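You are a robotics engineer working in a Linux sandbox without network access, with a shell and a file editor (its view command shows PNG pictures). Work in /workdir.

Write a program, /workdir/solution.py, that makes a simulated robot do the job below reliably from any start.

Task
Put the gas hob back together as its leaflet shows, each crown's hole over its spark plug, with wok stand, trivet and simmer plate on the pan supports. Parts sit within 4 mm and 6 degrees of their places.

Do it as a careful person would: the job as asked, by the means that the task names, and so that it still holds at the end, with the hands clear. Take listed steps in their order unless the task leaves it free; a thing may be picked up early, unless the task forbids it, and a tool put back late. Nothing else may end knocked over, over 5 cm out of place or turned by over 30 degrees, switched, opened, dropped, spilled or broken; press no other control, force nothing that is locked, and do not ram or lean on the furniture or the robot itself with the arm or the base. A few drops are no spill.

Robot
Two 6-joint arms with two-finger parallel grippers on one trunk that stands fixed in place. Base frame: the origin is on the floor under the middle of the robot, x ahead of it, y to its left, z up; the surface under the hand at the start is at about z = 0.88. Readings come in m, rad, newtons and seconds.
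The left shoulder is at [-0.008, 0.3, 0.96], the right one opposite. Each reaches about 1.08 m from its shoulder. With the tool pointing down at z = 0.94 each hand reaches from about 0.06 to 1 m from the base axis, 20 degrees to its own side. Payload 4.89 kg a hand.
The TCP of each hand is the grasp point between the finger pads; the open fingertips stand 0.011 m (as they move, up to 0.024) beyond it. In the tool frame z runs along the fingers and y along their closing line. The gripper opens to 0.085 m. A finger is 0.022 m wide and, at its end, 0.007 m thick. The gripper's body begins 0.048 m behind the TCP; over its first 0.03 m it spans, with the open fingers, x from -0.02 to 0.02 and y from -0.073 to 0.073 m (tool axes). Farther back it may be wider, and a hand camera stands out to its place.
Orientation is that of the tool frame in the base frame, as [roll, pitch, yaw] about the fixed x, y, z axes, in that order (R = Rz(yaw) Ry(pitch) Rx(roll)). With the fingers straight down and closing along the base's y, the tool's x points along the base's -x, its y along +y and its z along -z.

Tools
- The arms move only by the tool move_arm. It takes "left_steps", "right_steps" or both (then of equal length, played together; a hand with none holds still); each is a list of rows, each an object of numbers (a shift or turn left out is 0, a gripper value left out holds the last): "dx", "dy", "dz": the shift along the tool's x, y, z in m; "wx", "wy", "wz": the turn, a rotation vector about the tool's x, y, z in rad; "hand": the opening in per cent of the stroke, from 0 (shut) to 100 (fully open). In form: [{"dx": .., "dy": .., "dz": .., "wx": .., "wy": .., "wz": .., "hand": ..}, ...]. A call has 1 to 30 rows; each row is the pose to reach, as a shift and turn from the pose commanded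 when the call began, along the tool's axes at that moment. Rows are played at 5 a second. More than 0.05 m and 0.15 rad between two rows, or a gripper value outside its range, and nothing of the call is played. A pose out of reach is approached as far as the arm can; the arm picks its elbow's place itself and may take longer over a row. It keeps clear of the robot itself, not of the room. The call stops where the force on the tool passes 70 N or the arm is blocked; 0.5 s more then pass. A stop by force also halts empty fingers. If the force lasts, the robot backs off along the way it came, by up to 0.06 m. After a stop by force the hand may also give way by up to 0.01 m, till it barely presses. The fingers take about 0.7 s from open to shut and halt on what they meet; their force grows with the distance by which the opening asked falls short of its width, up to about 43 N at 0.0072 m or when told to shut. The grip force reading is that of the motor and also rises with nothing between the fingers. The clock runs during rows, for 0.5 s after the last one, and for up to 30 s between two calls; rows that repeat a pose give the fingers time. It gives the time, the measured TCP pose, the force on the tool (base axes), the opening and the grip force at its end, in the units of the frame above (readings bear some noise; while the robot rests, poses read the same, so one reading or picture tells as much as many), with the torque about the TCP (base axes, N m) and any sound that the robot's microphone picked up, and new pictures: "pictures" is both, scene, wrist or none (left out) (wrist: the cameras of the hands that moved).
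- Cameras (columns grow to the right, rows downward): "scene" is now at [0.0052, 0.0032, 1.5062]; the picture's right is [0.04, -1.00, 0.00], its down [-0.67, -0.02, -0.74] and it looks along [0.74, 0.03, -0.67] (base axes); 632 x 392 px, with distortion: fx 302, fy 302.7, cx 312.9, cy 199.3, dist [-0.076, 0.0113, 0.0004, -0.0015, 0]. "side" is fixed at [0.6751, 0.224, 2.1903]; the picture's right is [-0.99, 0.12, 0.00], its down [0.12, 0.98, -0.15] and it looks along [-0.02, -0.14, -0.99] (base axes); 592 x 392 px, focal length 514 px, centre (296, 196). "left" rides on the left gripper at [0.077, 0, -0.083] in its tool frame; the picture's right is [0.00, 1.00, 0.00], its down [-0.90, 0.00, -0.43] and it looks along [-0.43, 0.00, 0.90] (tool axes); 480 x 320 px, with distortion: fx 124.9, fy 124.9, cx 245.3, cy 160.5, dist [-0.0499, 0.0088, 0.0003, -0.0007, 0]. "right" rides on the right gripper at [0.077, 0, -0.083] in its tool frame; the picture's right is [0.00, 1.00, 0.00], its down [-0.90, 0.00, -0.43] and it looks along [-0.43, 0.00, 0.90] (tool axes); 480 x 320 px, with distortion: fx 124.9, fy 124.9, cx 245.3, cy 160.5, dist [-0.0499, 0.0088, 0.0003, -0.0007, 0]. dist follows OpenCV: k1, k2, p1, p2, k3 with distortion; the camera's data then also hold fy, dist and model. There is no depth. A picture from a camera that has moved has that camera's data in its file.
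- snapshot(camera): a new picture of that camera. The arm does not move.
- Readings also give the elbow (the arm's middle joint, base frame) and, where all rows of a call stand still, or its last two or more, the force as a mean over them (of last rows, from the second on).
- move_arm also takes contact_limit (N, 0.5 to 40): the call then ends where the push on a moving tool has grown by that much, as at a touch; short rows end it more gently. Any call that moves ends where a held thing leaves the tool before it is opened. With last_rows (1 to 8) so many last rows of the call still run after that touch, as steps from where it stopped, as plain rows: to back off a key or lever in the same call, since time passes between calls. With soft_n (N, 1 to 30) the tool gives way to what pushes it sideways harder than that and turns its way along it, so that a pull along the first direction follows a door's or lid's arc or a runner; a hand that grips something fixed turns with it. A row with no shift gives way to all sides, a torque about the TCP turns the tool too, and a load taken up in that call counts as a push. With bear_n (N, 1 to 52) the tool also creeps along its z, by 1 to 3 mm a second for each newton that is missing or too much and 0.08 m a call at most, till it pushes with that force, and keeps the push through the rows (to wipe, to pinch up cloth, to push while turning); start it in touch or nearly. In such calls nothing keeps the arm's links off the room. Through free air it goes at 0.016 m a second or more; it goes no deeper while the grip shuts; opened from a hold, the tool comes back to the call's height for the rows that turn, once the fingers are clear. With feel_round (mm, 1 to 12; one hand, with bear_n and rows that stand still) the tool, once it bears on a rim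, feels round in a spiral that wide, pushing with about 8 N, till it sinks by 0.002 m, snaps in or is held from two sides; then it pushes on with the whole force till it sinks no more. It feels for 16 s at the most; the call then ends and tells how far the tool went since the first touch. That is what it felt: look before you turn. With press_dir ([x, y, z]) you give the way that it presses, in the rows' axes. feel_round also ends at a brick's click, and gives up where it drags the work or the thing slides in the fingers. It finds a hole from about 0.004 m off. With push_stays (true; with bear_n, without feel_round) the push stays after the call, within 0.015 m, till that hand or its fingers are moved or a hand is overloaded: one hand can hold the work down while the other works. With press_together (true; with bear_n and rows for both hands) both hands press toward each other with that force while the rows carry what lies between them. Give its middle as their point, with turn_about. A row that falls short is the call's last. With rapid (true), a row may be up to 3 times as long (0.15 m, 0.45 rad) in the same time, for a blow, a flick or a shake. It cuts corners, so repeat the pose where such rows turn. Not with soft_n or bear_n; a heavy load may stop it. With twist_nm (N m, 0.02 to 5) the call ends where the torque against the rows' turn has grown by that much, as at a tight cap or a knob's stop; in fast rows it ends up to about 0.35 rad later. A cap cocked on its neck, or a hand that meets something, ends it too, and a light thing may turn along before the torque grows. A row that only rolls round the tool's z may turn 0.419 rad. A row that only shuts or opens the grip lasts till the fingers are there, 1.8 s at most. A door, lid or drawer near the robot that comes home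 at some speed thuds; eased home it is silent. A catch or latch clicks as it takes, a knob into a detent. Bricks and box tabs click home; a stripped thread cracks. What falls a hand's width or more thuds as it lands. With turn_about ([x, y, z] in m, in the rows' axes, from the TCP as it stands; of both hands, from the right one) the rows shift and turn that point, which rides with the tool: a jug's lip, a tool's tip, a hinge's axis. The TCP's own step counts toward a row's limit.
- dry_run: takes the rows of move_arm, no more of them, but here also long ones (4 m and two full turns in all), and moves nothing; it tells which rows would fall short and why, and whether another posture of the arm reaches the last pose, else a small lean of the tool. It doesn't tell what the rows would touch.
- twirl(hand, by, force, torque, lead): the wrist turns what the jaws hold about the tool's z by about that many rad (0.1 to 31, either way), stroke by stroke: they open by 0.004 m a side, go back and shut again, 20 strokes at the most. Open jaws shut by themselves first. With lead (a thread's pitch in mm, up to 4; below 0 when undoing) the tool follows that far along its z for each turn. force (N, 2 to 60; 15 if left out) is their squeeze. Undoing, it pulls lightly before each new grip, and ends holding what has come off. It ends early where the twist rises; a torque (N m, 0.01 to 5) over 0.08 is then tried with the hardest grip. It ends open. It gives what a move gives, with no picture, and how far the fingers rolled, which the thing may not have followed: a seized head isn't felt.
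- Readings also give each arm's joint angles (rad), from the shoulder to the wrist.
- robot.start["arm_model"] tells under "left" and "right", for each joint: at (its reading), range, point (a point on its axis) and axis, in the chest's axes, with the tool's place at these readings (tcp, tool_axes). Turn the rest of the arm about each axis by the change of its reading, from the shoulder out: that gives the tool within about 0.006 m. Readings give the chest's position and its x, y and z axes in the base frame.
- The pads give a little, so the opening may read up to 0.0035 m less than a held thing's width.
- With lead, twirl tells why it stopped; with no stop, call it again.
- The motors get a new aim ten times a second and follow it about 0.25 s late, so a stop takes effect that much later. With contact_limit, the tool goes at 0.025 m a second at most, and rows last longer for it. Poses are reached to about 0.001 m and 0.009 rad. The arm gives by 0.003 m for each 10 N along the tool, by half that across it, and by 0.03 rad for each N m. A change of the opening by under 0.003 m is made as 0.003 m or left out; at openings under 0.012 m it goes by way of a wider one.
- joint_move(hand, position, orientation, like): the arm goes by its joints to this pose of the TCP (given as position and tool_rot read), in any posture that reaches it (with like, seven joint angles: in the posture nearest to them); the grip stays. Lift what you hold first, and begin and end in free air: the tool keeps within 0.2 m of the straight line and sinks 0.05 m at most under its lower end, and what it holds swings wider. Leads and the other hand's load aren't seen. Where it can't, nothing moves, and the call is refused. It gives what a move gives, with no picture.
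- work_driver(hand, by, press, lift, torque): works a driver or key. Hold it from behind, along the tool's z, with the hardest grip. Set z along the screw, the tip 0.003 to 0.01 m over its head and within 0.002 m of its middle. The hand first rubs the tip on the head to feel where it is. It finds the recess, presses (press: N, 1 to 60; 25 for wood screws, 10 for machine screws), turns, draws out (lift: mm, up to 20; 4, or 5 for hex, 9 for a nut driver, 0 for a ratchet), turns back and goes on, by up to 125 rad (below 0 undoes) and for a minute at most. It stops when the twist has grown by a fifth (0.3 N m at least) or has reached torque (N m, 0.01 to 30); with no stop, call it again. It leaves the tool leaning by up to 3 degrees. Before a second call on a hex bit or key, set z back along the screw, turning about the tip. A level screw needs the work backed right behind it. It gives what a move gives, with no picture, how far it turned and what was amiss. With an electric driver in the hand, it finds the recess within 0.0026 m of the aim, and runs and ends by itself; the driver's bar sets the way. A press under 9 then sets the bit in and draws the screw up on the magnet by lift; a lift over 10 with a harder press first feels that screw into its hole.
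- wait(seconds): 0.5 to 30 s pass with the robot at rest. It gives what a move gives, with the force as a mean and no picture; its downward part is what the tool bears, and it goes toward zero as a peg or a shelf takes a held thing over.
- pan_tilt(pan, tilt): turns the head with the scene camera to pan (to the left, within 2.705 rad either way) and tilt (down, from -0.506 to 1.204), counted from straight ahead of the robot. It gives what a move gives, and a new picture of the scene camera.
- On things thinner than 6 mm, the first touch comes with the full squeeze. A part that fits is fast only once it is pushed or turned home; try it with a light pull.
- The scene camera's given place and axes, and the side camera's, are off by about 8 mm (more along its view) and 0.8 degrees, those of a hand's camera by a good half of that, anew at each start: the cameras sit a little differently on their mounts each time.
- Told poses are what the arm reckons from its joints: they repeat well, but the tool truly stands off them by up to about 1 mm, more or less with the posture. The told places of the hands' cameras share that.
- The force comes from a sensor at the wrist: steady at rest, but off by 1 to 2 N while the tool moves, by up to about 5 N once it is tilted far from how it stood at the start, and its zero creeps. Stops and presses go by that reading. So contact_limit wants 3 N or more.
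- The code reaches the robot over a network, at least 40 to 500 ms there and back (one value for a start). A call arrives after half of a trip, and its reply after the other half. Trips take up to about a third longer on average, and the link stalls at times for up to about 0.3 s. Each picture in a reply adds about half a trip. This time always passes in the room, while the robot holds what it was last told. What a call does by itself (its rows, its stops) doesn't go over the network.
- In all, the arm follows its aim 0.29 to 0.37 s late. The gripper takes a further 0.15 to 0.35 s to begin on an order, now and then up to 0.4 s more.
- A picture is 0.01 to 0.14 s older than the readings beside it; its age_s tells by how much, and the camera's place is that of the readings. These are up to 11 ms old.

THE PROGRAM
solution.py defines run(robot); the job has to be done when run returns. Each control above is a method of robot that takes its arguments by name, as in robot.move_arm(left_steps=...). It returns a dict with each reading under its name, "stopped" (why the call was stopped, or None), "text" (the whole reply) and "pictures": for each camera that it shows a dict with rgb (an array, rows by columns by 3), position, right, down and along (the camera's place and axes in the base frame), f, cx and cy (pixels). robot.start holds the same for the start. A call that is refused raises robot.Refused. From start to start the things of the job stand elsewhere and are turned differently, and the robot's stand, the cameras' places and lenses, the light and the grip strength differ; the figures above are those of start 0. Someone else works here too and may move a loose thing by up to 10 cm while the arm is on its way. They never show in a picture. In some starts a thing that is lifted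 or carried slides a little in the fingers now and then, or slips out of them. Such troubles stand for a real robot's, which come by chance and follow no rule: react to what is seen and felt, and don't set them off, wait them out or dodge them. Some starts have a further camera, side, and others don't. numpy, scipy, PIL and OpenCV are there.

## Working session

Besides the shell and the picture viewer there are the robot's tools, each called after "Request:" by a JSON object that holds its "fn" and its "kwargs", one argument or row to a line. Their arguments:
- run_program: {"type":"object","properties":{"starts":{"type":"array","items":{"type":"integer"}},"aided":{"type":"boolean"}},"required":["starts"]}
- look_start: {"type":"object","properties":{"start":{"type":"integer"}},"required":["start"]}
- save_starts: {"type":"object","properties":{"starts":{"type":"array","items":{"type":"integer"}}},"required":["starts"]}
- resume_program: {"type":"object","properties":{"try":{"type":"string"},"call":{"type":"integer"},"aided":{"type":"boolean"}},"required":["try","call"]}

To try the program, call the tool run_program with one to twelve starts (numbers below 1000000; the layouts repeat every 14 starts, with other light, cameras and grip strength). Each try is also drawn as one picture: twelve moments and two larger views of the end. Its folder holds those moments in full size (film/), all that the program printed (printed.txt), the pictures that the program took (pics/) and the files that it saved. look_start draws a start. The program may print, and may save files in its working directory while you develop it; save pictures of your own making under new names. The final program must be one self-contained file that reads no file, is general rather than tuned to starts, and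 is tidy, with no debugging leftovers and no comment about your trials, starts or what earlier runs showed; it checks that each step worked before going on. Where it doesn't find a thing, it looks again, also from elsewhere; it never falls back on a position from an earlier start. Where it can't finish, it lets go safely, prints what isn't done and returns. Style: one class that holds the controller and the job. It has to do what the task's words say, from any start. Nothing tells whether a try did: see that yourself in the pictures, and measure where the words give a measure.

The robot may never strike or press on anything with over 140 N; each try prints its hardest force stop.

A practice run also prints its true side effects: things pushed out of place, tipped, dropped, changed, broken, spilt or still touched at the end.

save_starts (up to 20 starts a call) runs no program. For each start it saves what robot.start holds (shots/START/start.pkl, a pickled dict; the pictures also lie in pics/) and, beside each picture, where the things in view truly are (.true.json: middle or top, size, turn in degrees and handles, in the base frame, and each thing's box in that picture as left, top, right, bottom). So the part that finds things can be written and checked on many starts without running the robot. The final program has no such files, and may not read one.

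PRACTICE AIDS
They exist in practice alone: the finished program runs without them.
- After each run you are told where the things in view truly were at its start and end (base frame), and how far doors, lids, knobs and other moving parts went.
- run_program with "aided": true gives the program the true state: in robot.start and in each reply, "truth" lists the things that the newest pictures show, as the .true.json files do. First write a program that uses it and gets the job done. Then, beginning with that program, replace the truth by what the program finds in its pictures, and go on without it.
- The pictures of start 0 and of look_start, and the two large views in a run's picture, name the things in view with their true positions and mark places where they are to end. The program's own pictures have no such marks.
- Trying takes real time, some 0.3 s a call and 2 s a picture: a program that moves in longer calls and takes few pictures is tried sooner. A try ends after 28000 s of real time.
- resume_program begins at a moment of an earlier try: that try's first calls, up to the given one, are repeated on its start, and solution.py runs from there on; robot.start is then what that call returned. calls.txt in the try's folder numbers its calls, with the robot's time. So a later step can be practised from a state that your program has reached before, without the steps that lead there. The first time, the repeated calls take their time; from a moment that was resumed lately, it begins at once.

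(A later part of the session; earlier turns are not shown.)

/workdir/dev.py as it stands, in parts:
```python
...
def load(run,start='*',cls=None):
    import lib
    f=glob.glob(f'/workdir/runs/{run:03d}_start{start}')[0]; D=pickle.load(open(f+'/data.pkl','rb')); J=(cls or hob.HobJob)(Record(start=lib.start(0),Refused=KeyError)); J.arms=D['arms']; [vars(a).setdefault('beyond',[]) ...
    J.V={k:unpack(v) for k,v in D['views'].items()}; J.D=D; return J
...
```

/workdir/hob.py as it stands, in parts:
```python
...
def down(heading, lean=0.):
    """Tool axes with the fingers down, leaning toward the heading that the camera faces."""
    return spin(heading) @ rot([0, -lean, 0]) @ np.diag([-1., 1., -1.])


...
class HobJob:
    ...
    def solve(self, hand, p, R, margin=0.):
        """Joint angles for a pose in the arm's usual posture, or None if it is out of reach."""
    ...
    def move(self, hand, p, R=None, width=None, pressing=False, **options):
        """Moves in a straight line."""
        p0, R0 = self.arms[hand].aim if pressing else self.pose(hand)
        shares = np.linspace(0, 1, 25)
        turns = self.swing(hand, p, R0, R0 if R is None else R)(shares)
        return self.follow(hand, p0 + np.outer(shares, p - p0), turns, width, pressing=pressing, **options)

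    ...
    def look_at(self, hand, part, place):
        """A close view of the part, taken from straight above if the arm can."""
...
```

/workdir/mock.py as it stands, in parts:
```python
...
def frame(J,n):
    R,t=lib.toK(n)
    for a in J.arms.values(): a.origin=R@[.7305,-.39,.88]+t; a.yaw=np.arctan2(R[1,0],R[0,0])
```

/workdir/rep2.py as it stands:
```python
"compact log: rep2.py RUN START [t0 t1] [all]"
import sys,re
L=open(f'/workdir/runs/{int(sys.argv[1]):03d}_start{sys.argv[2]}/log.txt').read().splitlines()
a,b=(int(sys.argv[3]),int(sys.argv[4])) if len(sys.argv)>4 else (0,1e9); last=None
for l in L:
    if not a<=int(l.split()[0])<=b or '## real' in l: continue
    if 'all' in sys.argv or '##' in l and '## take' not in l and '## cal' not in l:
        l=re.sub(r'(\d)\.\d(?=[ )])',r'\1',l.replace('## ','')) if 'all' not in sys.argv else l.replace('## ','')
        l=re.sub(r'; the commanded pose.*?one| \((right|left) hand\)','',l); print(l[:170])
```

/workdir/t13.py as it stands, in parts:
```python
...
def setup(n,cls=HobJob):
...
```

Request:
{"fn": "run_program", "kwargs": {
  "starts": [100,101,102,103,104,105,106,107,108,109,110,112],
  "aided": true
}}

```text
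start 100: the program ran to its end; ended at 1287 s after 444 calls; force stops 0; side effects: none; picture: runs/043_start100/film.png
truly, at the start (base frame, m): medium burner crown middle [0.91, 0.338, 0.889], turned -175.0 degrees; medium burner cap middle [0.827, 0.098, 0.882], turned -94.0 degrees; wok burner crown middle [0.65, 0.443, 0.891], turned -89.0 degrees; wok centre cap middle [0.54, 0.42, 0.882], turned 8.0 degrees; wok burner ring middle [0.615, 0.122, 0.883], turned -90.0 degrees; large burner crown middle [0.795, 0.243, 0.889], turned -153.0 degrees; large burner cap middle [0.738, 0.137, 0.882], turned -90.0 degrees; small burner crown middle [0.546, 0.322, 0.89], turned -12.0 degrees; small burner cap middle [0.938, 0.244, 0.882], turned -148.0 degrees; left pan support middle [1.031, -0.13, 1.077], turned -89.0 degrees; right pan support middle [1.031, -0.411, 1.078], turned -90.0 degrees; wok stand middle [0.346, 0.406, 0.901], turned -80.0 degrees; brass trivet middle [0.47, 0.172, 0.888], turned -106.0 degrees; simmer plate middle [0.347, 0.233, 0.89], turned 135.0 degrees; medium burner knob middle [0.533, -0.24, 0.896], turned to 0.0 degrees (shut 0.0, open 270.0); wok burner knob middle [0.533, -0.3, 0.896], turned to 0.0 degrees (shut 0.0, open 270.0)
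truly, at the end (base frame, m): medium burner crown middle [0.856, -0.09, 0.9], turned -28.0 degrees; medium burner cap middle [0.855, -0.09, 0.91], turned -95.0 degrees; wok burner crown middle [0.654, -0.078, 0.904], turned -85.0 degrees; wok centre cap middle [0.654, -0.077, 0.915], turned 7.0 degrees; wok burner ring middle [0.654, -0.078, 0.916], turned -90.0 degrees; large burner crown middle [0.855, -0.362, 0.9], turned -22.0 degrees; large burner cap middle [0.857, -0.37, 0.91], turned -98.0 degrees; small burner crown middle [0.653, -0.402, 0.897], turned -16.0 degrees; small burner cap middle [0.653, -0.402, 0.908], turned -148.0 degrees; left pan support middle [0.756, -0.12, 0.909], turned -91.0 degrees; right pan support middle [0.754, -0.402, 0.907], turned -90.0 degrees; wok stand middle [0.657, -0.071, 0.947], turned -91.0 degrees; brass trivet middle [0.654, -0.403, 0.933], turned -90.0 degrees; simmer plate middle [0.845, -0.394, 0.934], turned -89.0 degrees; large burner knob middle [0.533, -0.42, 0.896], turned to 0.0 degrees (shut 0.0, open 270.0); hob leaflet middle [0.498, 0.667, 1.014], turned -14.0 degrees
truly, parts that move: medium burner knob turns from 0 (shut) to 270 (open) degrees: 0 at the start, 0 to 0 on the way, 0 at the end; wok burner knob turns from 0 (shut) to 270 (open) degrees: 0 at the start, 0 to 0 on the way, 0 at the end; large burner knob turns from 0 (shut) to 270 (open) degrees: 0 at the start, 0 to 0 on the way, 0 at the end; small burner knob turns from 0 (shut) to 270 (open) degrees: 0 at the start, 0 to 0 on the way, 0 at the end; top pan unit pan drawer slides from 0 (shut) to 475 (open) mm: 0 at the start, 0 to 0 on the way, 0 at the end; kettle switch turns from 0 (shut) to 14 (open) degrees: 0 at the start, 0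 to 0 on the way, 0 at the end; gas cock turns from 90 (shut) to 0 (open) degrees: 90 at the start, 90 to 90 on the way, 90 at the end
The hob is back together.

start 101: the program ran to its end; ended at 1204 s after 435 calls; force stops 0; side effects: none; picture: runs/043_start101/film.png
truly, at the start (base frame, m): medium burner crown middle [0.918, 0.2, 0.889], turned -25.0 degrees; medium burner cap middle [0.809, 0.038, 0.882], turned -90.0 degrees; wok burner crown middle [0.577, 0.379, 0.891], turned -72.0 degrees; wok centre cap middle [0.574, 0.165, 0.882], turned -90.0 degrees; wok burner ring middle [0.577, 0.077, 0.883], turned -90.0 degrees; large burner crown middle [0.795, 0.193, 0.889], turned -153.0 degrees; large burner cap middle [0.722, 0.067, 0.882], turned -90.0 degrees; small burner crown middle [0.552, 0.238, 0.89], turned 2.0 degrees; small burner cap middle [0.839, 0.098, 0.882], turned -90.0 degrees; left pan support middle [1.031, -0.18, 1.077], turned -89.0 degrees; right pan support middle [1.031, -0.461, 1.078], turned -90.0 degrees; wok stand middle [0.361, 0.353, 0.901], turned -81.0 degrees; brass trivet middle [0.436, 0.096, 0.888], turned -91.0 degrees; simmer plate middle [0.351, 0.171, 0.89], turned 131.0 degrees; hood fan switch middle [0.614, -0.226, 1.609], slid to 0.0 (shut 0.0, open 0.028); hood light switch middle [0.614, -0.326, 1.609], slid to 0.0 (shut 0.0, open 0.028)
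truly, at the end (base frame, m): medium burner crown middle [0.857, -0.141, 0.9], turned -28.0 degrees; medium burner cap middle [0.856, -0.139, 0.91], turned -90.0 degrees; wok burner crown middle [0.655, -0.126, 0.904], turned -89.0 degrees; wok centre cap middle [0.655, -0.126, 0.916], turned -90.0 degrees; wok burner ring middle [0.655, -0.127, 0.916], turned -88.0 degrees; large burner crown middle [0.854, -0.451, 0.9], turned -20.0 degrees; large burner cap middle [0.853, -0.452, 0.91], turned -85.0 degrees; small burner crown middle [0.653, -0.452, 0.897], turned -16.0 degrees; small burner cap middle [0.654, -0.452, 0.908], turned -90.0 degrees; left pan support middle [0.755, -0.169, 0.909], turned -91.0 degrees; right pan support middle [0.755, -0.452, 0.907], turned -90.0 degrees; wok stand middle [0.657, -0.121, 0.947], turned -90.0 degrees; brass trivet middle [0.654, -0.453, 0.933], turned -91.0 degrees; simmer plate middle [0.846, -0.443, 0.934], turned -89.0 degrees; large burner knob middle [0.533, -0.47, 0.896], turned to 0.0 degrees (shut 0.0, open 270.0); small burner knob middle [0.533, -0.41, 0.896], turned to 0.0 degrees (shut 0.0, open 270.0)
truly, parts that move: hood fan switch slides from 0 (shut) to 28 (open) mm: 0 at the start, 0 to 0 on the way, 0 at the end; hood light switch slides from 0 (shut) to 28 (open) mm: 0 at the start, 0 to 0 on the way, 0 at the end; large burner knob turns from 0 (shut) to 270 (open) degrees: 0 at the start, 0 to 0 on the way, 0 at the end; small burner knob turns from 0 (shut) to 270 (open) degrees: 0 at the start, 0 to 0 on the way, 0 at the end; medium burner knob turns from 0 (shut) to 270 (open) degrees: 0 at the start, 0 to 0 on the way, 0 at the end; wok burner knob turns from 0 (shut) to 270 (open) degrees: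 0 at the start, 0 to 0 on the way, 0 at the end; top pan unit pan drawer slides from 0 (shut) to 475 (open) mm: 0 at the start, 0 to 0 on the way, 0 at the end; gas cock turns from 90 (shut) to 0 (open) degrees: 90 at the start, 90 to 90 on the way, 90 at the end
The hob is back together.

start 102: the program ran to its end; ended at 1046 s after 294 calls; force stops 0; side effects: none; picture: runs/043_start102/film.png
truly, at the start (base frame, m): medium burner crown middle [0.887, 0.215, 0.889], turned 175.0 degrees; medium burner cap middle [0.809, 0.038, 0.882], turned -90.0 degrees; wok burner crown middle [0.673, 0.347, 0.891], turned -90.0 degrees; wok centre cap middle [0.557, 0.308, 0.882], turned 149.0 degrees; wok burner ring middle [0.605, 0.082, 0.883], turned -93.0 degrees; large burner crown middle [0.795, 0.193, 0.889], turned -153.0 degrees; large burner cap middle [0.738, 0.087, 0.882], turned -90.0 degrees; small burner crown middle [0.544, 0.223, 0.89], turned 8.0 degrees; small burner cap middle [0.839, 0.098, 0.882], turned -90.0 degrees; left pan support middle [1.031, -0.18, 1.077], turned -89.0 degrees; right pan support middle [1.031, -0.461, 1.078], turned -90.0 degrees; wok stand middle [0.407, 0.341, 0.901], turned -84.0 degrees; brass trivet middle [0.453, 0.117, 0.888], turned -77.0 degrees; simmer plate middle [0.359, 0.192, 0.89], turned 132.0 degrees; medium burner knob middle [0.533, -0.29, 0.896], turned to 0.0 degrees (shut 0.0, open 270.0); wok burner knob middle [0.533, -0.35, 0.896], turned to 0.0 degrees (shut 0.0, open 270.0)
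truly, at the end (base frame, m): medium burner crown middle [0.856, -0.141, 0.9], turned -28.0 degrees; medium burner cap middle [0.809, 0.038, 0.882], turned -90.0 degrees; wok burner crown middle [0.654, -0.126, 0.904], turned -90.0 degrees; wok centre cap middle [0.654, -0.127, 0.915], turned 149.0 degrees; wok burner ring middle [0.653, -0.126, 0.916], turned -94.0 degrees; large burner crown middle [0.854, -0.453, 0.9], turned -21.0 degrees; large burner cap middle [0.738, 0.087, 0.882], turned -90.0 degrees; small burner crown middle [0.654, -0.453, 0.897], turned -16.0 degrees; small burner cap middle [0.839, 0.098, 0.882], turned -90.0 degrees; left pan support middle [1.031, -0.18, 1.077], turned -89.0 degrees; right pan support middle [1.031, -0.461, 1.078], turned -90.0 degrees; wok stand middle [0.407, 0.341, 0.901], turned -84.0 degrees; brass trivet middle [0.453, 0.117, 0.888], turned -77.0 degrees; simmer plate middle [0.359, 0.192, 0.89], turned 132.0 degrees; large burner knob middle [0.533, -0.47, 0.896], turned to 0.0 degrees (shut 0.0, open 270.0); small burner knob middle [0.533, -0.41, 0.896], turned to 0.0 degrees (shut 0.0, open 270.0)
truly, parts that move: medium burner knob turns from 0 (shut) to 270 (open) degrees: 0 at the start, 0 to 0 on the way, 0 at the end; wok burner knob turns from 0 (shut) to 270 (open) degrees: 0 at the start, 0 to 0 on the way, 0 at the end; large burner knob turns from 0 (shut) to 270 (open) degrees: 0 at the start, 0 to 0 on the way, 0 at the end; small burner knob turns from 0 (shut) to 270 (open) degrees: 0 at the start, 0 to 0 on the way, 0 at the end; top pan unit pan drawer slides from 0 (shut) to 475 (open) mm: 0 at the start, 0 to 0 on the way, 0 at the end
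Giving up: no way leads the right arm there
Not in place: large cap, medium cap, small cap, trivet, simmer plate, wok stand, left pan support, right pan support

start 103: the program ran to its end; ended at 2946 s after 1005 calls; force stops 0; side effects: none; picture: runs/043_start103/film.png
truly, at the start (base frame, m): medium burner crown middle [0.918, 0.26, 0.889], turned 97.0 degrees; medium burner cap middle [0.809, 0.088, 0.882], turned -90.0 degrees; wok burner crown middle [0.651, 0.408, 0.891], turned -82.0 degrees; wok centre cap middle [0.613, 0.21, 0.882], turned -90.0 degrees; wok burner ring middle [0.615, 0.122, 0.883], turned -90.0 degrees; large burner crown middle [0.795, 0.243, 0.889], turned -153.0 degrees; large burner cap middle [0.738, 0.137, 0.882], turned -90.0 degrees; small burner crown middle [0.545, 0.292, 0.89], turned -4.0 degrees; small burner cap middle [0.839, 0.148, 0.882], turned -90.0 degrees; left pan support middle [1.031, -0.13, 1.077], turned -89.0 degrees; right pan support middle [1.031, -0.411, 1.078], turned -90.0 degrees; wok stand middle [0.477, 0.415, 0.901], turned -88.0 degrees; brass trivet middle [0.46, 0.176, 0.888], turned -78.0 degrees; simmer plate middle [0.367, 0.281, 0.89], turned 146.0 degrees; soap bar middle [0.66, 0.293, 0.893], turned -36.0 degrees; medium burner knob middle [0.533, -0.24, 0.896], turned to 0.0 degrees (shut 0.0, open 270.0)
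truly, at the end (base frame, m): medium burner crown middle [0.858, -0.089, 0.9], turned -29.0 degrees; medium burner cap middle [0.859, -0.086, 0.91], turned -87.0 degrees; wok burner crown middle [0.655, -0.076, 0.904], turned -84.0 degrees; wok centre cap middle [0.655, -0.076, 0.915], turned -91.0 degrees; wok burner ring middle [0.655, -0.076, 0.916], turned -87.0 degrees; large burner crown middle [0.854, -0.402, 0.9], turned -19.0 degrees; large burner cap middle [0.855, -0.402, 0.91], turned -96.0 degrees; small burner crown middle [0.654, -0.402, 0.897], turned -16.0 degrees; small burner cap middle [0.655, -0.403, 0.908], turned -90.0 degrees; left pan support middle [0.755, -0.119, 0.909], turned -91.0 degrees; right pan support middle [0.754, -0.404, 0.907], turned -90.0 degrees; wok stand middle [0.657, -0.071, 0.947], turned -1.0 degrees; brass trivet middle [0.654, -0.404, 0.933], turned -90.0 degrees; simmer plate middle [0.845, -0.396, 0.934], turned -91.0 degrees; large burner knob middle [0.533, -0.42, 0.896], turned to 0.0 degrees (shut 0.0, open 270.0); small burner knob middle [0.533, -0.36, 0.896], turned to 0.0 degrees (shut 0.0, open 270.0)
truly, parts that move: medium burner knob turns from 0 (shut) to 270 (open) degrees: 0 at the start, 0 to 0 on the way, 0 at the end; large burner knob turns from 0 (shut) to 270 (open) degrees: 0 at the start, 0 to 0 on the way, 0 at the end; small burner knob turns from 0 (shut) to 270 (open) degrees: 0 at the start, 0 to 0 on the way, 0 at the end; wok burner knob turns from 0 (shut) to 270 (open) degrees: 0 at the start, 0 to 0 on the way, 0 at the end; top pan unit pan drawer slides from 0 (shut) to 475 (open) mm: 0 at the start, 0 to 0 on the way, 0 at the end; gas cock turns from 90 (shut) to 0 (open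) degrees: 90 at the start, 90 to 90 on the way, 90 at the end; kettle switch turns from 0 (shut) to 14 (open) degrees: 0 at the start, 0 to 0 on the way, 0 at the end
The hob is back together.

start 104: the program ran to its end; ended at 949 s after 300 calls; force stops 0; side effects: none; picture: runs/043_start104/film.png
truly, at the start (base frame, m): medium burner crown middle [0.918, 0.237, 0.889], turned -117.0 degrees; medium burner cap middle [0.809, 0.038, 0.882], turned -90.0 degrees; wok burner crown middle [0.673, 0.347, 0.891], turned -90.0 degrees; wok centre cap middle [0.613, 0.16, 0.882], turned -90.0 degrees; wok burner ring middle [0.615, 0.072, 0.883], turned -90.0 degrees; large burner crown middle [0.795, 0.193, 0.889], turned -153.0 degrees; large burner cap middle [0.738, 0.087, 0.882], turned -90.0 degrees; small burner crown middle [0.544, 0.208, 0.89], turned 4.0 degrees; small burner cap middle [0.839, 0.098, 0.882], turned -90.0 degrees; left pan support middle [1.031, -0.18, 1.077], turned -89.0 degrees; right pan support middle [1.031, -0.461, 1.078], turned -90.0 degrees; wok stand middle [0.377, 0.352, 0.901], turned -83.0 degrees; brass trivet middle [0.451, 0.118, 0.888], turned -91.0 degrees; simmer plate middle [0.376, 0.21, 0.89], turned 150.0 degrees; medium burner knob middle [0.533, -0.29, 0.896], turned to 0.0 degrees (shut 0.0, open 270.0); soap bar middle [0.66, 0.243, 0.893], turned -36.0 degrees
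truly, at the end (base frame, m): medium burner crown middle [0.857, -0.139, 0.9], turned -28.0 degrees; medium burner cap middle [0.809, 0.038, 0.882], turned -90.0 degrees; wok burner crown middle [0.656, -0.127, 0.904], turned -88.0 degrees; wok centre cap middle [0.656, -0.127, 0.915], turned -89.0 degrees; wok burner ring middle [0.656, -0.126, 0.917], turned -89.0 degrees; large burner crown middle [0.854, -0.453, 0.9], turned -20.0 degrees; large burner cap middle [0.738, 0.087, 0.882], turned -90.0 degrees; small burner crown middle [0.654, -0.452, 0.897], turned -16.0 degrees; small burner cap middle [0.839, 0.098, 0.882], turned -90.0 degrees; left pan support middle [1.031, -0.18, 1.077], turned -89.0 degrees; right pan support middle [1.031, -0.461, 1.078], turned -90.0 degrees; wok stand middle [0.377, 0.352, 0.901], turned -83.0 degrees; brass trivet middle [0.451, 0.118, 0.888], turned -91.0 degrees; simmer plate middle [0.376, 0.21, 0.89], turned 150.0 degrees; large burner knob middle [0.533, -0.47, 0.896], turned to 0.0 degrees (shut 0.0, open 270.0); small burner knob middle [0.533, -0.41, 0.896], turned to 0.0 degrees (shut 0.0, open 270.0)
truly, parts that move: medium burner knob turns from 0 (shut) to 270 (open) degrees: 0 at the start, 0 to 0 on the way, 0 at the end; large burner knob turns from 0 (shut) to 270 (open) degrees: 0 at the start, 0 to 0 on the way, 0 at the end; small burner knob turns from 0 (shut) to 270 (open) degrees: 0 at the start, 0 to 0 on the way, 0 at the end; wok burner knob turns from 0 (shut) to 270 (open) degrees: 0 at the start, 0 to 0 on the way, 0 at the end; top pan unit pan drawer slides from 0 (shut) to 475 (open) mm: 0 at the start, 0 to 0 on the way, 0 at the end
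Giving up: no way leads the right arm there
Not in place: large cap, medium cap, small cap, trivet, simmer plate, wok stand, left pan support, right pan support

start 105: the program ran to its end; ended at 1369 s after 490 calls; force stops 0; side effects: hob wok stand is still touched; picture: runs/043_start105/film.png
truly, at the start (base frame, m): medium burner crown middle [0.91, 0.279, 0.889], turned 3.0 degrees; medium burner cap middle [0.809, 0.088, 0.882], turned -90.0 degrees; wok burner crown middle [0.656, 0.42, 0.891], turned -95.0 degrees; wok centre cap middle [0.607, 0.211, 0.882], turned -92.0 degrees; wok burner ring middle [0.606, 0.122, 0.883], turned -92.0 degrees; large burner crown middle [0.795, 0.243, 0.889], turned -153.0 degrees; large burner cap middle [0.738, 0.137, 0.882], turned -90.0 degrees; small burner crown middle [0.552, 0.284, 0.89], turned -15.0 degrees; small burner cap middle [0.839, 0.148, 0.882], turned -90.0 degrees; left pan support middle [1.031, -0.13, 1.077], turned -89.0 degrees; right pan support middle [1.031, -0.411, 1.078], turned -90.0 degrees; wok stand middle [0.424, 0.396, 0.901], turned -91.0 degrees; brass trivet middle [0.438, 0.147, 0.888], turned -95.0 degrees; simmer plate middle [0.393, 0.259, 0.89], turned 160.0 degrees; hood fan switch middle [0.614, -0.176, 1.609], slid to 0.0 (shut 0.0, open 0.028); hood light switch middle [0.614, -0.276, 1.609], slid to 0.0 (shut 0.0, open 0.028)
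truly, at the end (base frame, m): medium burner crown middle [0.857, -0.09, 0.9], turned -28.0 degrees; medium burner cap middle [0.856, -0.09, 0.91], turned -90.0 degrees; wok burner crown middle [0.655, -0.075, 0.904], turned -90.0 degrees; wok centre cap middle [0.656, -0.075, 0.915], turned -94.0 degrees; wok burner ring middle [0.655, -0.075, 0.916], turned -94.0 degrees; large burner crown middle [0.854, -0.401, 0.9], turned -21.0 degrees; large burner cap middle [0.856, -0.403, 0.91], turned -96.0 degrees; small burner crown middle [0.654, -0.403, 0.897], turned -15.0 degrees; small burner cap middle [0.654, -0.403, 0.908], turned -90.0 degrees; left pan support middle [0.756, -0.12, 0.909], turned -91.0 degrees; right pan support middle [0.754, -0.402, 0.907], turned -90.0 degrees; wok stand middle [0.382, 0.297, 0.95], turned -91.0 degrees; brass trivet middle [0.654, -0.403, 0.933], turned -90.0 degrees; simmer plate middle [0.82, -0.422, 0.938], turned -68.0 degrees; soap bar middle [0.66, 0.293, 0.893], turned -36.0 degrees; hob leaflet middle [0.522, 0.636, 1.014], turned -8.0 degrees
truly, parts that move: hood fan switch slides from 0 (shut) to 28 (open) mm: 0 at the start, 0 to 0 on the way, 0 at the end; hood light switch slides from 0 (shut) to 28 (open) mm: 0 at the start, 0 to 0 on the way, 0 at the end; large burner knob turns from 0 (shut) to 270 (open) degrees: 0 at the start, 0 to 0 on the way, -0 at the end; small burner knob turns from 0 (shut) to 270 (open) degrees: 0 at the start, 0 to 0 on the way, 0 at the end; medium burner knob turns from 0 (shut) to 270 (open) degrees: 0 at the start, 0 to 0 on the way, 0 at the end; wok burner knob turns from 0 (shut) to 270 (open) degrees: 0 at the start, 0 to 0 on the way, 0 at the end; top pan unit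 pan drawer slides from 0 (shut) to 475 (open) mm: 0 at the start, 0 to 0 on the way, 0 at the end; gas cock turns from 90 (shut) to 0 (open) degrees: 90 at the start, 90 to 90 on the way, 90 at the end
Giving up: the right arm fell short
Not in place: wok stand

start 106: the program ran to its end; ended at 527 s after 155 calls; force stops 0; side effects: none; picture: runs/043_start106/film.png
truly, at the start (base frame, m): medium burner crown middle [0.921, 0.173, 0.889], turned 114.0 degrees; medium burner cap middle [0.809, -0.062, 0.882], turned -90.0 degrees; wok burner crown middle [0.673, 0.247, 0.891], turned -90.0 degrees; wok centre cap middle [0.541, 0.272, 0.882], turned -73.0 degrees; wok burner ring middle [0.608, -0.02, 0.883], turned -92.0 degrees; large burner crown middle [0.808, 0.095, 0.889], turned -162.0 degrees; large burner cap middle [0.738, -0.013, 0.882], turned -90.0 degrees; small burner crown middle [0.531, 0.151, 0.89], turned 0.0 degrees; small burner cap middle [0.839, -0.002, 0.882], turned -90.0 degrees; left pan support middle [1.031, -0.28, 1.077], turned -89.0 degrees; right pan support middle [1.031, -0.561, 1.078], turned -90.0 degrees; wok stand middle [0.406, 0.244, 0.901], turned -92.0 degrees; brass trivet middle [0.44, 0.002, 0.888], turned -91.0 degrees; simmer plate middle [0.369, 0.091, 0.89], turned 134.0 degrees; medium burner knob middle [0.533, -0.39, 0.896], turned to 0.0 degrees (shut 0.0, open 270.0)
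truly, at the end (base frame, m): medium burner crown middle [0.921, 0.173, 0.889], turned 114.0 degrees; medium burner cap middle [0.809, -0.062, 0.882], turned -90.0 degrees; wok burner crown middle [0.656, -0.226, 0.904], turned -87.0 degrees; wok centre cap middle [0.541, 0.272, 0.882], turned -73.0 degrees; wok burner ring middle [0.584, 0.029, 0.883], turned -91.0 degrees; large burner crown middle [0.854, -0.551, 0.9], turned -22.0 degrees; large burner cap middle [0.738, -0.013, 0.882], turned -90.0 degrees; small burner crown middle [0.654, -0.553, 0.897], turned -15.0 degrees; small burner cap middle [0.839, -0.002, 0.882], turned -90.0 degrees; left pan support middle [1.031, -0.28, 1.077], turned -89.0 degrees; right pan support middle [1.031, -0.561, 1.078], turned -90.0 degrees; wok stand middle [0.406, 0.244, 0.901], turned -92.0 degrees; brass trivet middle [0.44, 0.002, 0.888], turned -91.0 degrees; simmer plate middle [0.369, 0.091, 0.89], turned 134.0 degrees; beech spoon middle [0.979, -0.029, 1.015], turned -148.0 degrees; steel wool scourer middle [0.784, 0.186, 0.896]
truly, parts that move: medium burner knob turns from 0 (shut) to 270 (open) degrees: 0 at the start, 0 to 0 on the way, 0 at the end; large burner knob turns from 0 (shut) to 270 (open) degrees: 0 at the start, 0 to 0 on the way, 0 at the end; small burner knob turns from 0 (shut) to 270 (open) degrees: 0 at the start, 0 to 0 on the way, 0 at the end; wok burner knob turns from 0 (shut) to 270 (open) degrees: 0 at the start, 0 to 0 on the way, 0 at the end; top pan unit pan drawer slides from 0 (shut) to 475 (open) mm: 0 at the start, 0 to 0 on the way, 0 at the end; gas cock turns from 90 (shut) to 0 (open) degrees: 90 at the start, 90 to 90 on the way, 90 at the end
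Giving up: no way leads the left arm there
Not in place: wok ring, large cap, medium cap, small cap, wok cap, medium crown, trivet, simmer plate, wok stand, left pan support, right pan support

start 107: the program ran to its end; ended at 6 s after 3 calls; force stops 0; side effects: none; picture: runs/043_start107/film.png
truly, at the start (base frame, m): medium burner crown middle [0.898, -0.476, 0.889], turned 47.0 degrees; medium burner cap middle [0.705, -0.51, 0.882], turned -135.0 degrees; wok burner crown middle [0.849, -0.167, 0.891], turned -136.0 degrees; wok centre cap middle [0.764, -0.09, 0.882], turned 25.0 degrees; wok burner ring middle [0.592, -0.348, 0.883], turned -135.0 degrees; large burner crown middle [0.809, -0.392, 0.889], turned 158.0 degrees; large burner cap middle [0.689, -0.425, 0.882], turned -135.0 degrees; small burner crown middle [0.658, -0.219, 0.89], turned -43.0 degrees; small burner cap middle [0.769, -0.488, 0.882], turned -135.0 degrees; left pan support middle [0.709, -0.821, 1.077], turned -134.0 degrees; right pan support middle [0.51, -1.019, 1.078], turned -135.0 degrees; wok stand middle [0.622, 0.031, 0.901], turned -136.0 degrees; brass trivet middle [0.518, -0.21, 0.888], turned -139.0 degrees; simmer plate middle [0.519, -0.093, 0.89], turned 108.0 degrees; hood fan switch middle [0.38, -0.558, 1.609], slid to 0.0 (shut 0.0, open 0.028); hood light switch middle [0.31, -0.629, 1.609], slid to 0.0 (shut 0.0, open 0.028)
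truly, at the end (base frame, m): medium burner crown middle [0.898, -0.476, 0.889], turned 47.0 degrees; medium burner cap middle [0.705, -0.51, 0.882], turned -135.0 degrees; wok burner crown middle [0.849, -0.167, 0.891], turned -136.0 degrees; wok centre cap middle [0.764, -0.09, 0.882], turned 25.0 degrees; wok burner ring middle [0.592, -0.348, 0.883], turned -135.0 degrees; large burner crown middle [0.809, -0.392, 0.889], turned 158.0 degrees; large burner cap middle [0.689, -0.425, 0.882], turned -135.0 degrees; small burner crown middle [0.658, -0.219, 0.89], turned -43.0 degrees; small burner cap middle [0.769, -0.488, 0.882], turned -135.0 degrees; left pan support middle [0.709, -0.821, 1.077], turned -134.0 degrees; right pan support middle [0.51, -1.019, 1.078], turned -135.0 degrees; wok stand middle [0.622, 0.031, 0.901], turned -136.0 degrees; brass trivet middle [0.518, -0.21, 0.888], turned -139.0 degrees; simmer plate middle [0.519, -0.093, 0.89], turned 108.0 degrees; hood fan switch middle [0.38, -0.558, 1.609], slid to 0.0 (shut 0.0, open 0.028); grease filter middle [0.561, -0.622, 1.547], turned -135.0 degrees
truly, parts that move: hood fan switch slides from 0 (shut) to 28 (open) mm: 0 at the start, 0 to 0 on the way, 0 at the end; hood light switch slides from 0 (shut) to 28 (open) mm: 0 at the start, 0 to 0 on the way, 0 at the end
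Giving up: no way leads the left arm there
Not in place: wok ring, large cap, medium cap, small cap, wok cap, small crown, medium crown, large crown, wok crown, trivet, simmer plate, wok stand, left pan support, right pan support

start 108: the program ran to its end; ended at 609 s after 206 calls; force stops 0; side effects: none; picture: runs/043_start108/film.png
truly, at the start (base frame, m): medium burner crown middle [0.918, 0.195, 0.889], turned 89.0 degrees; medium burner cap middle [0.809, 0.038, 0.882], turned -90.0 degrees; wok burner crown middle [0.673, 0.347, 0.891], turned -90.0 degrees; wok centre cap middle [0.529, 0.383, 0.882], turned 31.0 degrees; wok burner ring middle [0.609, 0.086, 0.883], turned -93.0 degrees; large burner crown middle [0.795, 0.193, 0.889], turned -153.0 degrees; large burner cap middle [0.738, 0.087, 0.882], turned -90.0 degrees; small burner crown middle [0.555, 0.237, 0.89], turned 25.0 degrees; small burner cap middle [0.839, 0.098, 0.882], turned -90.0 degrees; left pan support middle [1.031, -0.18, 1.077], turned -89.0 degrees; right pan support middle [1.031, -0.461, 1.078], turned -90.0 degrees; wok stand middle [0.38, 0.353, 0.901], turned -78.0 degrees; brass trivet middle [0.468, 0.101, 0.888], turned -99.0 degrees; simmer plate middle [0.392, 0.2, 0.89], turned 117.0 degrees; medium burner knob middle [0.533, -0.29, 0.896], turned to 0.0 degrees (shut 0.0, open 270.0); wok burner knob middle [0.533, -0.35, 0.896], turned to 0.0 degrees (shut 0.0, open 270.0)
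truly, at the end (base frame, m): medium burner crown middle [0.918, 0.195, 0.889], turned 89.0 degrees; medium burner cap middle [0.809, 0.038, 0.882], turned -90.0 degrees; wok burner crown middle [0.656, -0.128, 0.904], turned -88.0 degrees; wok centre cap middle [0.529, 0.383, 0.882], turned 31.0 degrees; wok burner ring middle [0.609, 0.086, 0.883], turned -93.0 degrees; large burner crown middle [0.854, -0.453, 0.9], turned -20.0 degrees; large burner cap middle [0.738, 0.087, 0.882], turned -90.0 degrees; small burner crown middle [0.653, -0.452, 0.897], turned -16.0 degrees; small burner cap middle [0.839, 0.098, 0.882], turned -90.0 degrees; left pan support middle [1.031, -0.18, 1.077], turned -89.0 degrees; right pan support middle [1.031, -0.461, 1.078], turned -90.0 degrees; wok stand middle [0.38, 0.353, 0.901], turned -78.0 degrees; brass trivet middle [0.468, 0.101, 0.888], turned -99.0 degrees; simmer plate middle [0.392, 0.2, 0.89], turned 117.0 degrees; large burner knob middle [0.533, -0.47, 0.896], turned to 0.0 degrees (shut 0.0, open 270.0); small burner knob middle [0.533, -0.41, 0.896], turned to 0.0 degrees (shut 0.0, open 270.0)
truly, parts that move: medium burner knob turns from 0 (shut) to 270 (open) degrees: 0 at the start, 0 to 0 on the way, 0 at the end; wok burner knob turns from 0 (shut) to 270 (open) degrees: 0 at the start, 0 to 0 on the way, 0 at the end; large burner knob turns from 0 (shut) to 270 (open) degrees: 0 at the start, 0 to 0 on the way, 0 at the end; small burner knob turns from 0 (shut) to 270 (open) degrees: 0 at the start, 0 to 0 on the way, 0 at the end; top pan unit pan drawer slides from 0 (shut) to 475 (open) mm: 0 at the start, 0 to 0 on the way, 0 at the end
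Giving up: no way leads the left arm there
Not in place: wok ring, large cap, medium cap, small cap, wok cap, medium crown, trivet, simmer plate, wok stand, left pan support, right pan support

start 109: the program ran to its end; ended at 1320 s after 472 calls; force stops 1, the hardest at 80 N; side effects: none; picture: runs/043_start109/film.png
truly, at the start (base frame, m): medium burner crown middle [0.911, 0.251, 0.889], turned -14.0 degrees; medium burner cap middle [0.809, 0.088, 0.882], turned -90.0 degrees; wok burner crown middle [0.664, 0.414, 0.891], turned -92.0 degrees; wok centre cap middle [0.541, 0.36, 0.882], turned -41.0 degrees; wok burner ring middle [0.587, 0.13, 0.883], turned -100.0 degrees; large burner crown middle [0.795, 0.243, 0.889], turned -153.0 degrees; large burner cap middle [0.738, 0.137, 0.882], turned -90.0 degrees; small burner crown middle [0.531, 0.285, 0.89], turned -3.0 degrees; small burner cap middle [0.839, 0.148, 0.882], turned -90.0 degrees; left pan support middle [1.031, -0.13, 1.077], turned -89.0 degrees; right pan support middle [1.031, -0.411, 1.078], turned -90.0 degrees; wok stand middle [0.41, 0.42, 0.901], turned -90.0 degrees; brass trivet middle [0.422, 0.19, 0.888], turned -55.0 degrees; simmer plate middle [0.358, 0.292, 0.89], turned 142.0 degrees; hood fan switch middle [0.614, -0.176, 1.609], slid to 0.0 (shut 0.0, open 0.028); hood light switch middle [0.614, -0.276, 1.609], slid to 0.0 (shut 0.0, open 0.028)
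truly, at the end (base frame, m): medium burner crown middle [0.856, -0.09, 0.9], turned -28.0 degrees; medium burner cap middle [0.856, -0.089, 0.91], turned -94.0 degrees; wok burner crown middle [0.657, -0.076, 0.904], turned -87.0 degrees; wok centre cap middle [0.657, -0.075, 0.915], turned -41.0 degrees; wok burner ring middle [0.657, -0.076, 0.916], turned -99.0 degrees; large burner crown middle [0.854, -0.401, 0.9], turned -22.0 degrees; large burner cap middle [0.854, -0.402, 0.91], turned -96.0 degrees; small burner crown middle [0.654, -0.403, 0.897], turned -16.0 degrees; small burner cap middle [0.654, -0.402, 0.908], turned -90.0 degrees; left pan support middle [0.756, -0.12, 0.909], turned -91.0 degrees; right pan support middle [0.752, -0.4, 0.907], turned -90.0 degrees; wok stand middle [0.41, 0.42, 0.901], turned -90.0 degrees; brass trivet middle [0.422, 0.19, 0.888], turned -55.0 degrees; simmer plate middle [0.753, -0.311, 0.908], turned -69.0 degrees; large burner knob middle [0.533, -0.42, 0.896], turned to -0.0 degrees (shut 0.0, open 270.0); small burner knob middle [0.533, -0.36, 0.896], turned to 0.0 degrees (shut 0.0, open 270.0)
truly, parts that move: hood fan switch slides from 0 (shut) to 28 (open) mm: 0 at the start, 0 to 0 on the way, 0 at the end; hood light switch slides from 0 (shut) to 28 (open) mm: 0 at the start, 0 to 0 on the way, 0 at the end; large burner knob turns from 0 (shut) to 270 (open) degrees: 0 at the start, 0 to 0 on the way, -0 at the end; small burner knob turns from 0 (shut) to 270 (open) degrees: 0 at the start, 0 to 0 on the way, 0 at the end; medium burner knob turns from 0 (shut) to 270 (open) degrees: 0 at the start, 0 to 0 on the way, 0 at the end; wok burner knob turns from 0 (shut) to 270 (open) degrees: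 0 at the start, 0 to 0 on the way, 0 at the end; top pan unit pan drawer slides from 0 (shut) to 475 (open) mm: 0 at the start, 0 to 0 on the way, 0 at the end; gas cock turns from 90 (shut) to 0 (open) degrees: 90 at the start, 90 to 90 on the way, 90 at the end
Giving up: something is in the way of the fingers
Not in place: trivet, simmer plate, wok stand

start 110: the program ran to its end; ended at 7 s after 3 calls; force stops 0; side effects: none; picture: runs/043_start110/film.png
truly, at the start (base frame, m): medium burner crown middle [0.921, -0.469, 0.889], turned -113.0 degrees; medium burner cap middle [0.705, -0.51, 0.882], turned -135.0 degrees; wok burner crown middle [0.827, -0.195, 0.891], turned -135.0 degrees; wok centre cap middle [0.744, -0.087, 0.882], turned 145.0 degrees; wok burner ring middle [0.592, -0.348, 0.883], turned -135.0 degrees; large burner crown middle [0.805, -0.39, 0.889], turned 162.0 degrees; large burner cap middle [0.689, -0.425, 0.882], turned -135.0 degrees; small burner crown middle [0.671, -0.176, 0.89], turned -30.0 degrees; small burner cap middle [0.769, -0.488, 0.882], turned -135.0 degrees; left pan support middle [0.709, -0.821, 1.077], turned -134.0 degrees; right pan support middle [0.51, -1.019, 1.078], turned -135.0 degrees; wok stand middle [0.638, 0.007, 0.901], turned -132.0 degrees; brass trivet middle [0.528, -0.208, 0.888], turned -129.0 degrees; simmer plate middle [0.511, -0.095, 0.89], turned 87.0 degrees
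truly, at the end (base frame, m): medium burner crown middle [0.921, -0.469, 0.889], turned -113.0 degrees; medium burner cap middle [0.705, -0.51, 0.882], turned -135.0 degrees; wok burner crown middle [0.827, -0.195, 0.891], turned -135.0 degrees; wok centre cap middle [0.744, -0.087, 0.882], turned 145.0 degrees; wok burner ring middle [0.592, -0.348, 0.883], turned -135.0 degrees; large burner crown middle [0.805, -0.39, 0.889], turned 162.0 degrees; large burner cap middle [0.689, -0.425, 0.882], turned -135.0 degrees; small burner crown middle [0.671, -0.176, 0.89], turned -30.0 degrees; small burner cap middle [0.769, -0.488, 0.882], turned -135.0 degrees; left pan support middle [0.709, -0.821, 1.077], turned -134.0 degrees; right pan support middle [0.51, -1.019, 1.078], turned -135.0 degrees; wok stand middle [0.638, 0.007, 0.901], turned -132.0 degrees; brass trivet middle [0.528, -0.208, 0.888], turned -129.0 degrees; simmer plate middle [0.511, -0.095, 0.89], turned 87.0 degrees; grease filter middle [0.563, -0.62, 1.547], turned -135.0 degrees
Giving up: no way leads the left arm there
Not in place: wok ring, large cap, medium cap, small cap, wok cap, small crown, medium crown, large crown, wok crown, trivet, simmer plate, wok stand, left pan support, right pan support

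start 112: the program ran to its end; ended at 691 s after 234 calls; force stops 0; side effects: none; picture: runs/043_start112/film.png
truly, at the start (base frame, m): medium burner crown middle [0.909, 0.172, 0.889], turned 86.0 degrees; medium burner cap middle [0.809, -0.062, 0.882], turned -90.0 degrees; wok burner crown middle [0.665, 0.255, 0.891], turned -98.0 degrees; wok centre cap middle [0.613, 0.06, 0.882], turned -90.0 degrees; wok burner ring middle [0.615, -0.028, 0.883], turned -90.0 degrees; large burner crown middle [0.795, 0.093, 0.889], turned -153.0 degrees; large burner cap middle [0.738, -0.013, 0.882], turned -90.0 degrees; small burner crown middle [0.536, 0.148, 0.89], turned -10.0 degrees; small burner cap middle [0.839, -0.002, 0.882], turned -90.0 degrees; left pan support middle [1.031, -0.28, 1.077], turned -89.0 degrees; right pan support middle [1.031, -0.561, 1.078], turned -90.0 degrees; wok stand middle [0.4, 0.252, 0.901], turned -77.0 degrees; brass trivet middle [0.454, 0.015, 0.888], turned -93.0 degrees; simmer plate middle [0.364, 0.103, 0.89], turned 133.0 degrees; hood fan switch middle [0.614, -0.326, 1.609], slid to 0.0 (shut 0.0, open 0.028)
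truly, at the end (base frame, m): medium burner crown middle [0.857, -0.24, 0.9], turned -29.0 degrees; medium burner cap middle [0.857, -0.239, 0.91], turned -90.0 degrees; wok burner crown middle [0.654, -0.225, 0.904], turned -88.0 degrees; wok centre cap middle [0.654, -0.225, 0.915], turned -90.0 degrees; wok burner ring middle [0.655, -0.224, 0.917], turned -90.0 degrees; large burner crown middle [0.853, -0.552, 0.9], turned -19.0 degrees; large burner cap middle [0.738, -0.013, 0.882], turned -90.0 degrees; small burner crown middle [0.654, -0.552, 0.897], turned -16.0 degrees; small burner cap middle [0.839, -0.002, 0.882], turned -90.0 degrees; left pan support middle [1.031, -0.28, 1.077], turned -89.0 degrees; right pan support middle [1.031, -0.561, 1.078], turned -90.0 degrees; wok stand middle [0.4, 0.252, 0.901], turned -77.0 degrees; brass trivet middle [0.454, 0.015, 0.888], turned -93.0 degrees; simmer plate middle [0.364, 0.103, 0.89], turned 133.0 degrees; steel wool scourer middle [0.784, 0.185, 0.896]; dark wooden spoon middle [0.952, -0.037, 0.99], turned -163.0 degrees
truly, parts that move: hood fan switch slides from 0 (shut) to 28 (open) mm: 0 at the start, 0 to 0 on the way, 0 at the end; large burner knob turns from 0 (shut) to 270 (open) degrees: 0 at the start, 0 to 0 on the way, 0 at the end; small burner knob turns from 0 (shut) to 270 (open) degrees: 0 at the start, 0 to 0 on the way, 0 at the end; medium burner knob turns from 0 (shut) to 270 (open) degrees: 0 at the start, 0 to 0 on the way, 0 at the end; wok burner knob turns from 0 (shut) to 270 (open) degrees: 0 at the start, 0 to 0 on the way, 0 at the end; top pan unit pan drawer slides from 0 (shut) to 475 (open) mm: 0 at the start, 0 to 0 on the way, 0 at the end
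Giving up: no way leads the right arm there
Not in place: large cap, small cap, trivet, simmer plate, wok stand, left pan support, right pan support
```

```bash
cd /workdir; for s in 100 101 102 104 106 108 112 109; do echo == $s; grep -E "TROUBLE|hunt " runs/043_start$s/log.txt | grep '##' | sed -E 's/([0-9])\.[0-9]([ )])/\1\2/g; s/## //; s/; the commanded.*one//' | cut -c1-130 | awk '{k=$0; sub(/^[0-9]+/,"",k); if(k!=l) print; l=k}' | head -12; done
```

```text
== 100
412 TROUBLE the large crown is not in the fingers | (-209 522 10) y-155 t3
425 hunt 0.59 (-209 522 0) (0 0 0) 204.00 from (-209 522 0) | (-209 523 9) y-155 t0
448 TROUBLE the large crown is not in the fingers | (-209 522 10) y-155 t3
459 hunt 0.63 (-209 522 0) (0 -0 0) 204.00 from (-209 522 0) | (-209 522 9) y-155 t0
== 101
1029 TROUBLE the simmer plate is not in the fingers | (13 141 60) y-18 t5
1044 hunt 0.61 (24 148 52) (1 -2 0) 208.50 from (20 182 5) | (13 141 60) y-18 t5
== 102
569 TROUBLE no way leads the right arm there | (78 328 2) y-90 t0
680 TROUBLE no way leads the right arm there | (108 388 2) y-90 t0
697 TROUBLE no way leads the right arm there | (78 328 2) y-90 t0
714 TROUBLE no way leads the right arm there | (108 388 2) y-90 t0
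730 TROUBLE no way leads the right arm there | (78 328 2) y-90 t0
746 TROUBLE no way leads the right arm there | (108 388 2) y-90 t0
763 TROUBLE no way leads the right arm there | (78 328 2) y-90 t0
779 TROUBLE no way leads the right arm there | (108 388 2) y-90 t0
796 TROUBLE no way leads the right arm there | (78 328 2) y-90 t0
812 TROUBLE no way leads the right arm there | (108 388 2) y-90 t0
829 TROUBLE no way leads the right arm there | (78 328 2) y-90 t0
845 TROUBLE no way leads the right arm there | (108 388 2) y-90 t0
== 104
376 TROUBLE the large crown is not in the fingers | (64 483 10) y-153 t4
396 hunt 0.65 (65 482 1) (0 0 0) 207.00 from (64 482 0) | (64 483 9) y-153 t0
627 TROUBLE no way leads the right arm there | (78 328 2) y-90 t0
642 TROUBLE no way leads the right arm there | (108 388 2) y-90 t0
656 TROUBLE no way leads the right arm there | (78 328 2) y-90 t0
669 TROUBLE no way leads the right arm there | (108 388 2) y-90 t0
684 TROUBLE no way leads the right arm there | (78 328 2) y-90 t0
697 TROUBLE no way leads the right arm there | (108 388 2) y-90 t0
712 TROUBLE no way leads the right arm there | (78 328 2) y-90 t0
725 TROUBLE no way leads the right arm there | (108 388 2) y-90 t0
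740 TROUBLE no way leads the right arm there | (78 328 2) y-90 t0
753 TROUBLE no way leads the right arm there | (108 388 2) y-90 t0
== 106
342 TROUBLE no way leads the left arm there | (190 563 9) y114 t0
== 108
221 TROUBLE no way leads the left arm there | (187 485 9) y89 t0
257 TROUBLE the large crown is not in the fingers | (63 483 10) y-153 t4
276 hunt 0.63 (64 482 0) (0 -0 0) 207.00 from (64 482 0) | (63 483 9) y-153 t0
296 TROUBLE no way leads the left arm there | (187 485 9) y89 t0
329 TROUBLE the large crown is not in the fingers | (63 484 11) y-154 t6
348 hunt 0.57 (64 483 0) (0 0 0) 207.00 from (64 482 0) | (63 484 9) y-153 t0
366 TROUBLE no way leads the left arm there | (187 485 9) y89 t0
== 112
394 TROUBLE no way leads the right arm there | (78 328 2) y-90 t0
498 TROUBLE no way leads the right arm there | (108 388 2) y-90 t0
== 109
993 TROUBLE the simmer plate is not in the fingers | (60 -86 38) y-70 t10
1008 hunt 0.70 (72 -90 32) (-6 -9 0) 157.50 from (61 -64 5) | (60 -86 38) y-70 t10
1017 TROUBLE something is in the way of the fingers | (60 -86 38) y-70 t10
1034 hunt 0.71 (68 -90 32) (-1 -7 0) 156.00 from (72 -90 32) | (54 -86 38) y-69 t10
1048 TROUBLE the simmer plate is not in the fingers | (49 -84 34) y-70 t6
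1063 hunt 0.67 (61 -90 28) (-5 -4 0) 156.00 from (69 -91 5) | (49 -84 34) y-70 t6
1081 TROUBLE the simmer plate is not in the fingers | (34 -79 34) y-70 t6
1096 hunt 0.71 (47 -85 28) (0 -3 0) 154.50 from (62 -90 5) | (34 -79 34) y-70 t6
1110 TROUBLE something is in the way of the fingers | (34 -79 34) y-70 t6
1124 hunt 0.68 (46 -84 27) (-4 -5 0) 154.50 from (47 -85 28) | (34 -79 34) y-70 t6
1143 TROUBLE the simmer plate is not in the fingers | (22 -71 28) y-69 t1
1158 hunt 0.75 (33 -77 21) (3 -0 0) 156.00 from (46 -85 5) | (22 -71 28) y-69 t1
```

```bash
cd /workdir && python rep2.py 43 102 545 572 all | tail -6; python rep2.py 43 106 325 343 all | tail -5; python rep2.py 43 107 all; cat > t49.py <<'E'
from t13 import *
def real(run,s):
    J=setup(s%14); L=load(run,s); J.heights=L.D['heights']; frame(J.robot.J,s%14); J.note=print; J.reply=J.robot.r; J.view=lambda h:0; J.L=L; return J
def show(J): print([tuple(np.round(x[1]*1e3).astype(int).tolist()) for x in J.robot.log][::2],J.robot.n); J.robot.log=[]; J.robot.n=0
if __name__=='__main__':
    J=real(43,102); h='right'; J.move(h,np.array([-.1,.2,.1]),down(0)); P=J.parts['medium cap']
    o=J.passable
    def pa(hand,pts,t):
        r=o(hand,pts,t); 
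        if not hasattr(J,'x'): J.x=1; print(np.round(pts[::10]*1e3),[J.solve(hand,p,R) for p,R in zip(pts[::10],t[::10].as_matrix())])
        return r
    J.passable=pa
    try: J.look_at(h,P,P.place); show(J)
    except RuntimeError as e: print(e)
    H=J.heights; cv2.imwrite('v/a.png',cv2.resize(cv2.applyColorMap(np.clip(H/.2*255,0,255).astype(np.uint8),cv2.COLORMAP_JET)[::-1,::-1],None,fx=1.5,fy=1.5))
E
python t49.py
```

```text
557 r put/slip_off (-26.6 158.2 78.5) dz-2.6 w37.7 F(-1 1 -2) (-75.5 162.0 36.0) y-96 t0 
560 r inspect/look_at/travel (-75.7 241.0 96.5) dz-0.0 w85.1 F(-0 1 -0) (-75.5 162.0 36.0) y-96 t0 
560 check wok ring 0.26 (-0.2 -1.0) 0.00 | (-75.5 162.0 36.0) y-96 t0
560 CARRY medium cap (80.0 327.2 0.0) | (78.5 328.0 2.0) y-90 t0
569 r measure/look_at/travel (25.2 381.5 51.9) dz-0.1 w85.1 F(-1 1 -1) (78.5 328.0 2.0) y-90 t0 
569 TROUBLE no way leads the right arm there | (78.5 328.0 2.0) y-90 t0
325 CARRY medium crown (188.8 563.3 0.0) | (190.5 563.0 9.0) y114 t0
334 r use/park/travel (-381.3 -207.6 239.3) dz0.7 w85.3 F(0 0 0) (190.5 563.0 9.0) y114 t0 
340 l measure/look_at/travel (134.2 508.4 151.3) dz-1.1 w84.8 F(1 1 0) (190.5 563.0 9.0) y114 t0 
342 l measure/look_at/travel (134.3 509.6 52.7) dz0.7 w84.8 F(1 1 0) (190.5 563.0 9.0) y114 t0 
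342 TROUBLE no way leads the left arm there | (190.5 563.0 9.0) y114 t0
2 r recover (-213.7 134.1 415.1) dz0.0 w85.2 F(-0 0 0)  
4 r recover/slip_off (-213.7 134.1 415.1) dz0.0 w85.2 F(0 0 0)  
6 r park/travel (-164.5 124.7 394.2) dz77.0 w85.2 F(1 -1 0)  stopped in row 4: the arm was blocked (hand on something outside)
[[-100.  200.  100.]
 [ -67.  209.   92.]
 [ -34.  218.   84.]
 [  -1.  227.   76.]
 [  32.  236.   68.]
 [  65.  245.   60.]
 [  98.  254.   52.]] [array([0.3198, 0.4227, 1.4744, 1.8971, 1.5708, 0.3196]), array([0.317 , 0.505 , 1.3715, 1.8766, 1.5708, 0.535 ]), array([0.3145, 0.5895, 1.2586, 1.8482, 1.5708, 0.7506]), array([0.3122, 0.6774, 1.1335, 1.8111, 1.5708, 0.9664]), array([0.3101, 0.7707, 0.9926, 1.7635, 1.5708, 1.1825]), array([0.3081, 0.8756, 0.8238, 1.6995, 1.5708, 1.3987]), array([0.3064, 0.9988, 0.6131, 1.612 , 1.5708, 1.6151])]
[(-351, 139, 383), (-301, 151, 326), (-251, 163, 270), (-200, 176, 213), (-150, 188, 157), (-100, 200, 100), (-82, 205, 96), (-46, 215, 87), (-10, 224, 78), (26, 234, 69), (62, 244, 61), (98, 254, 52), (98, 254, 52)] 2
```

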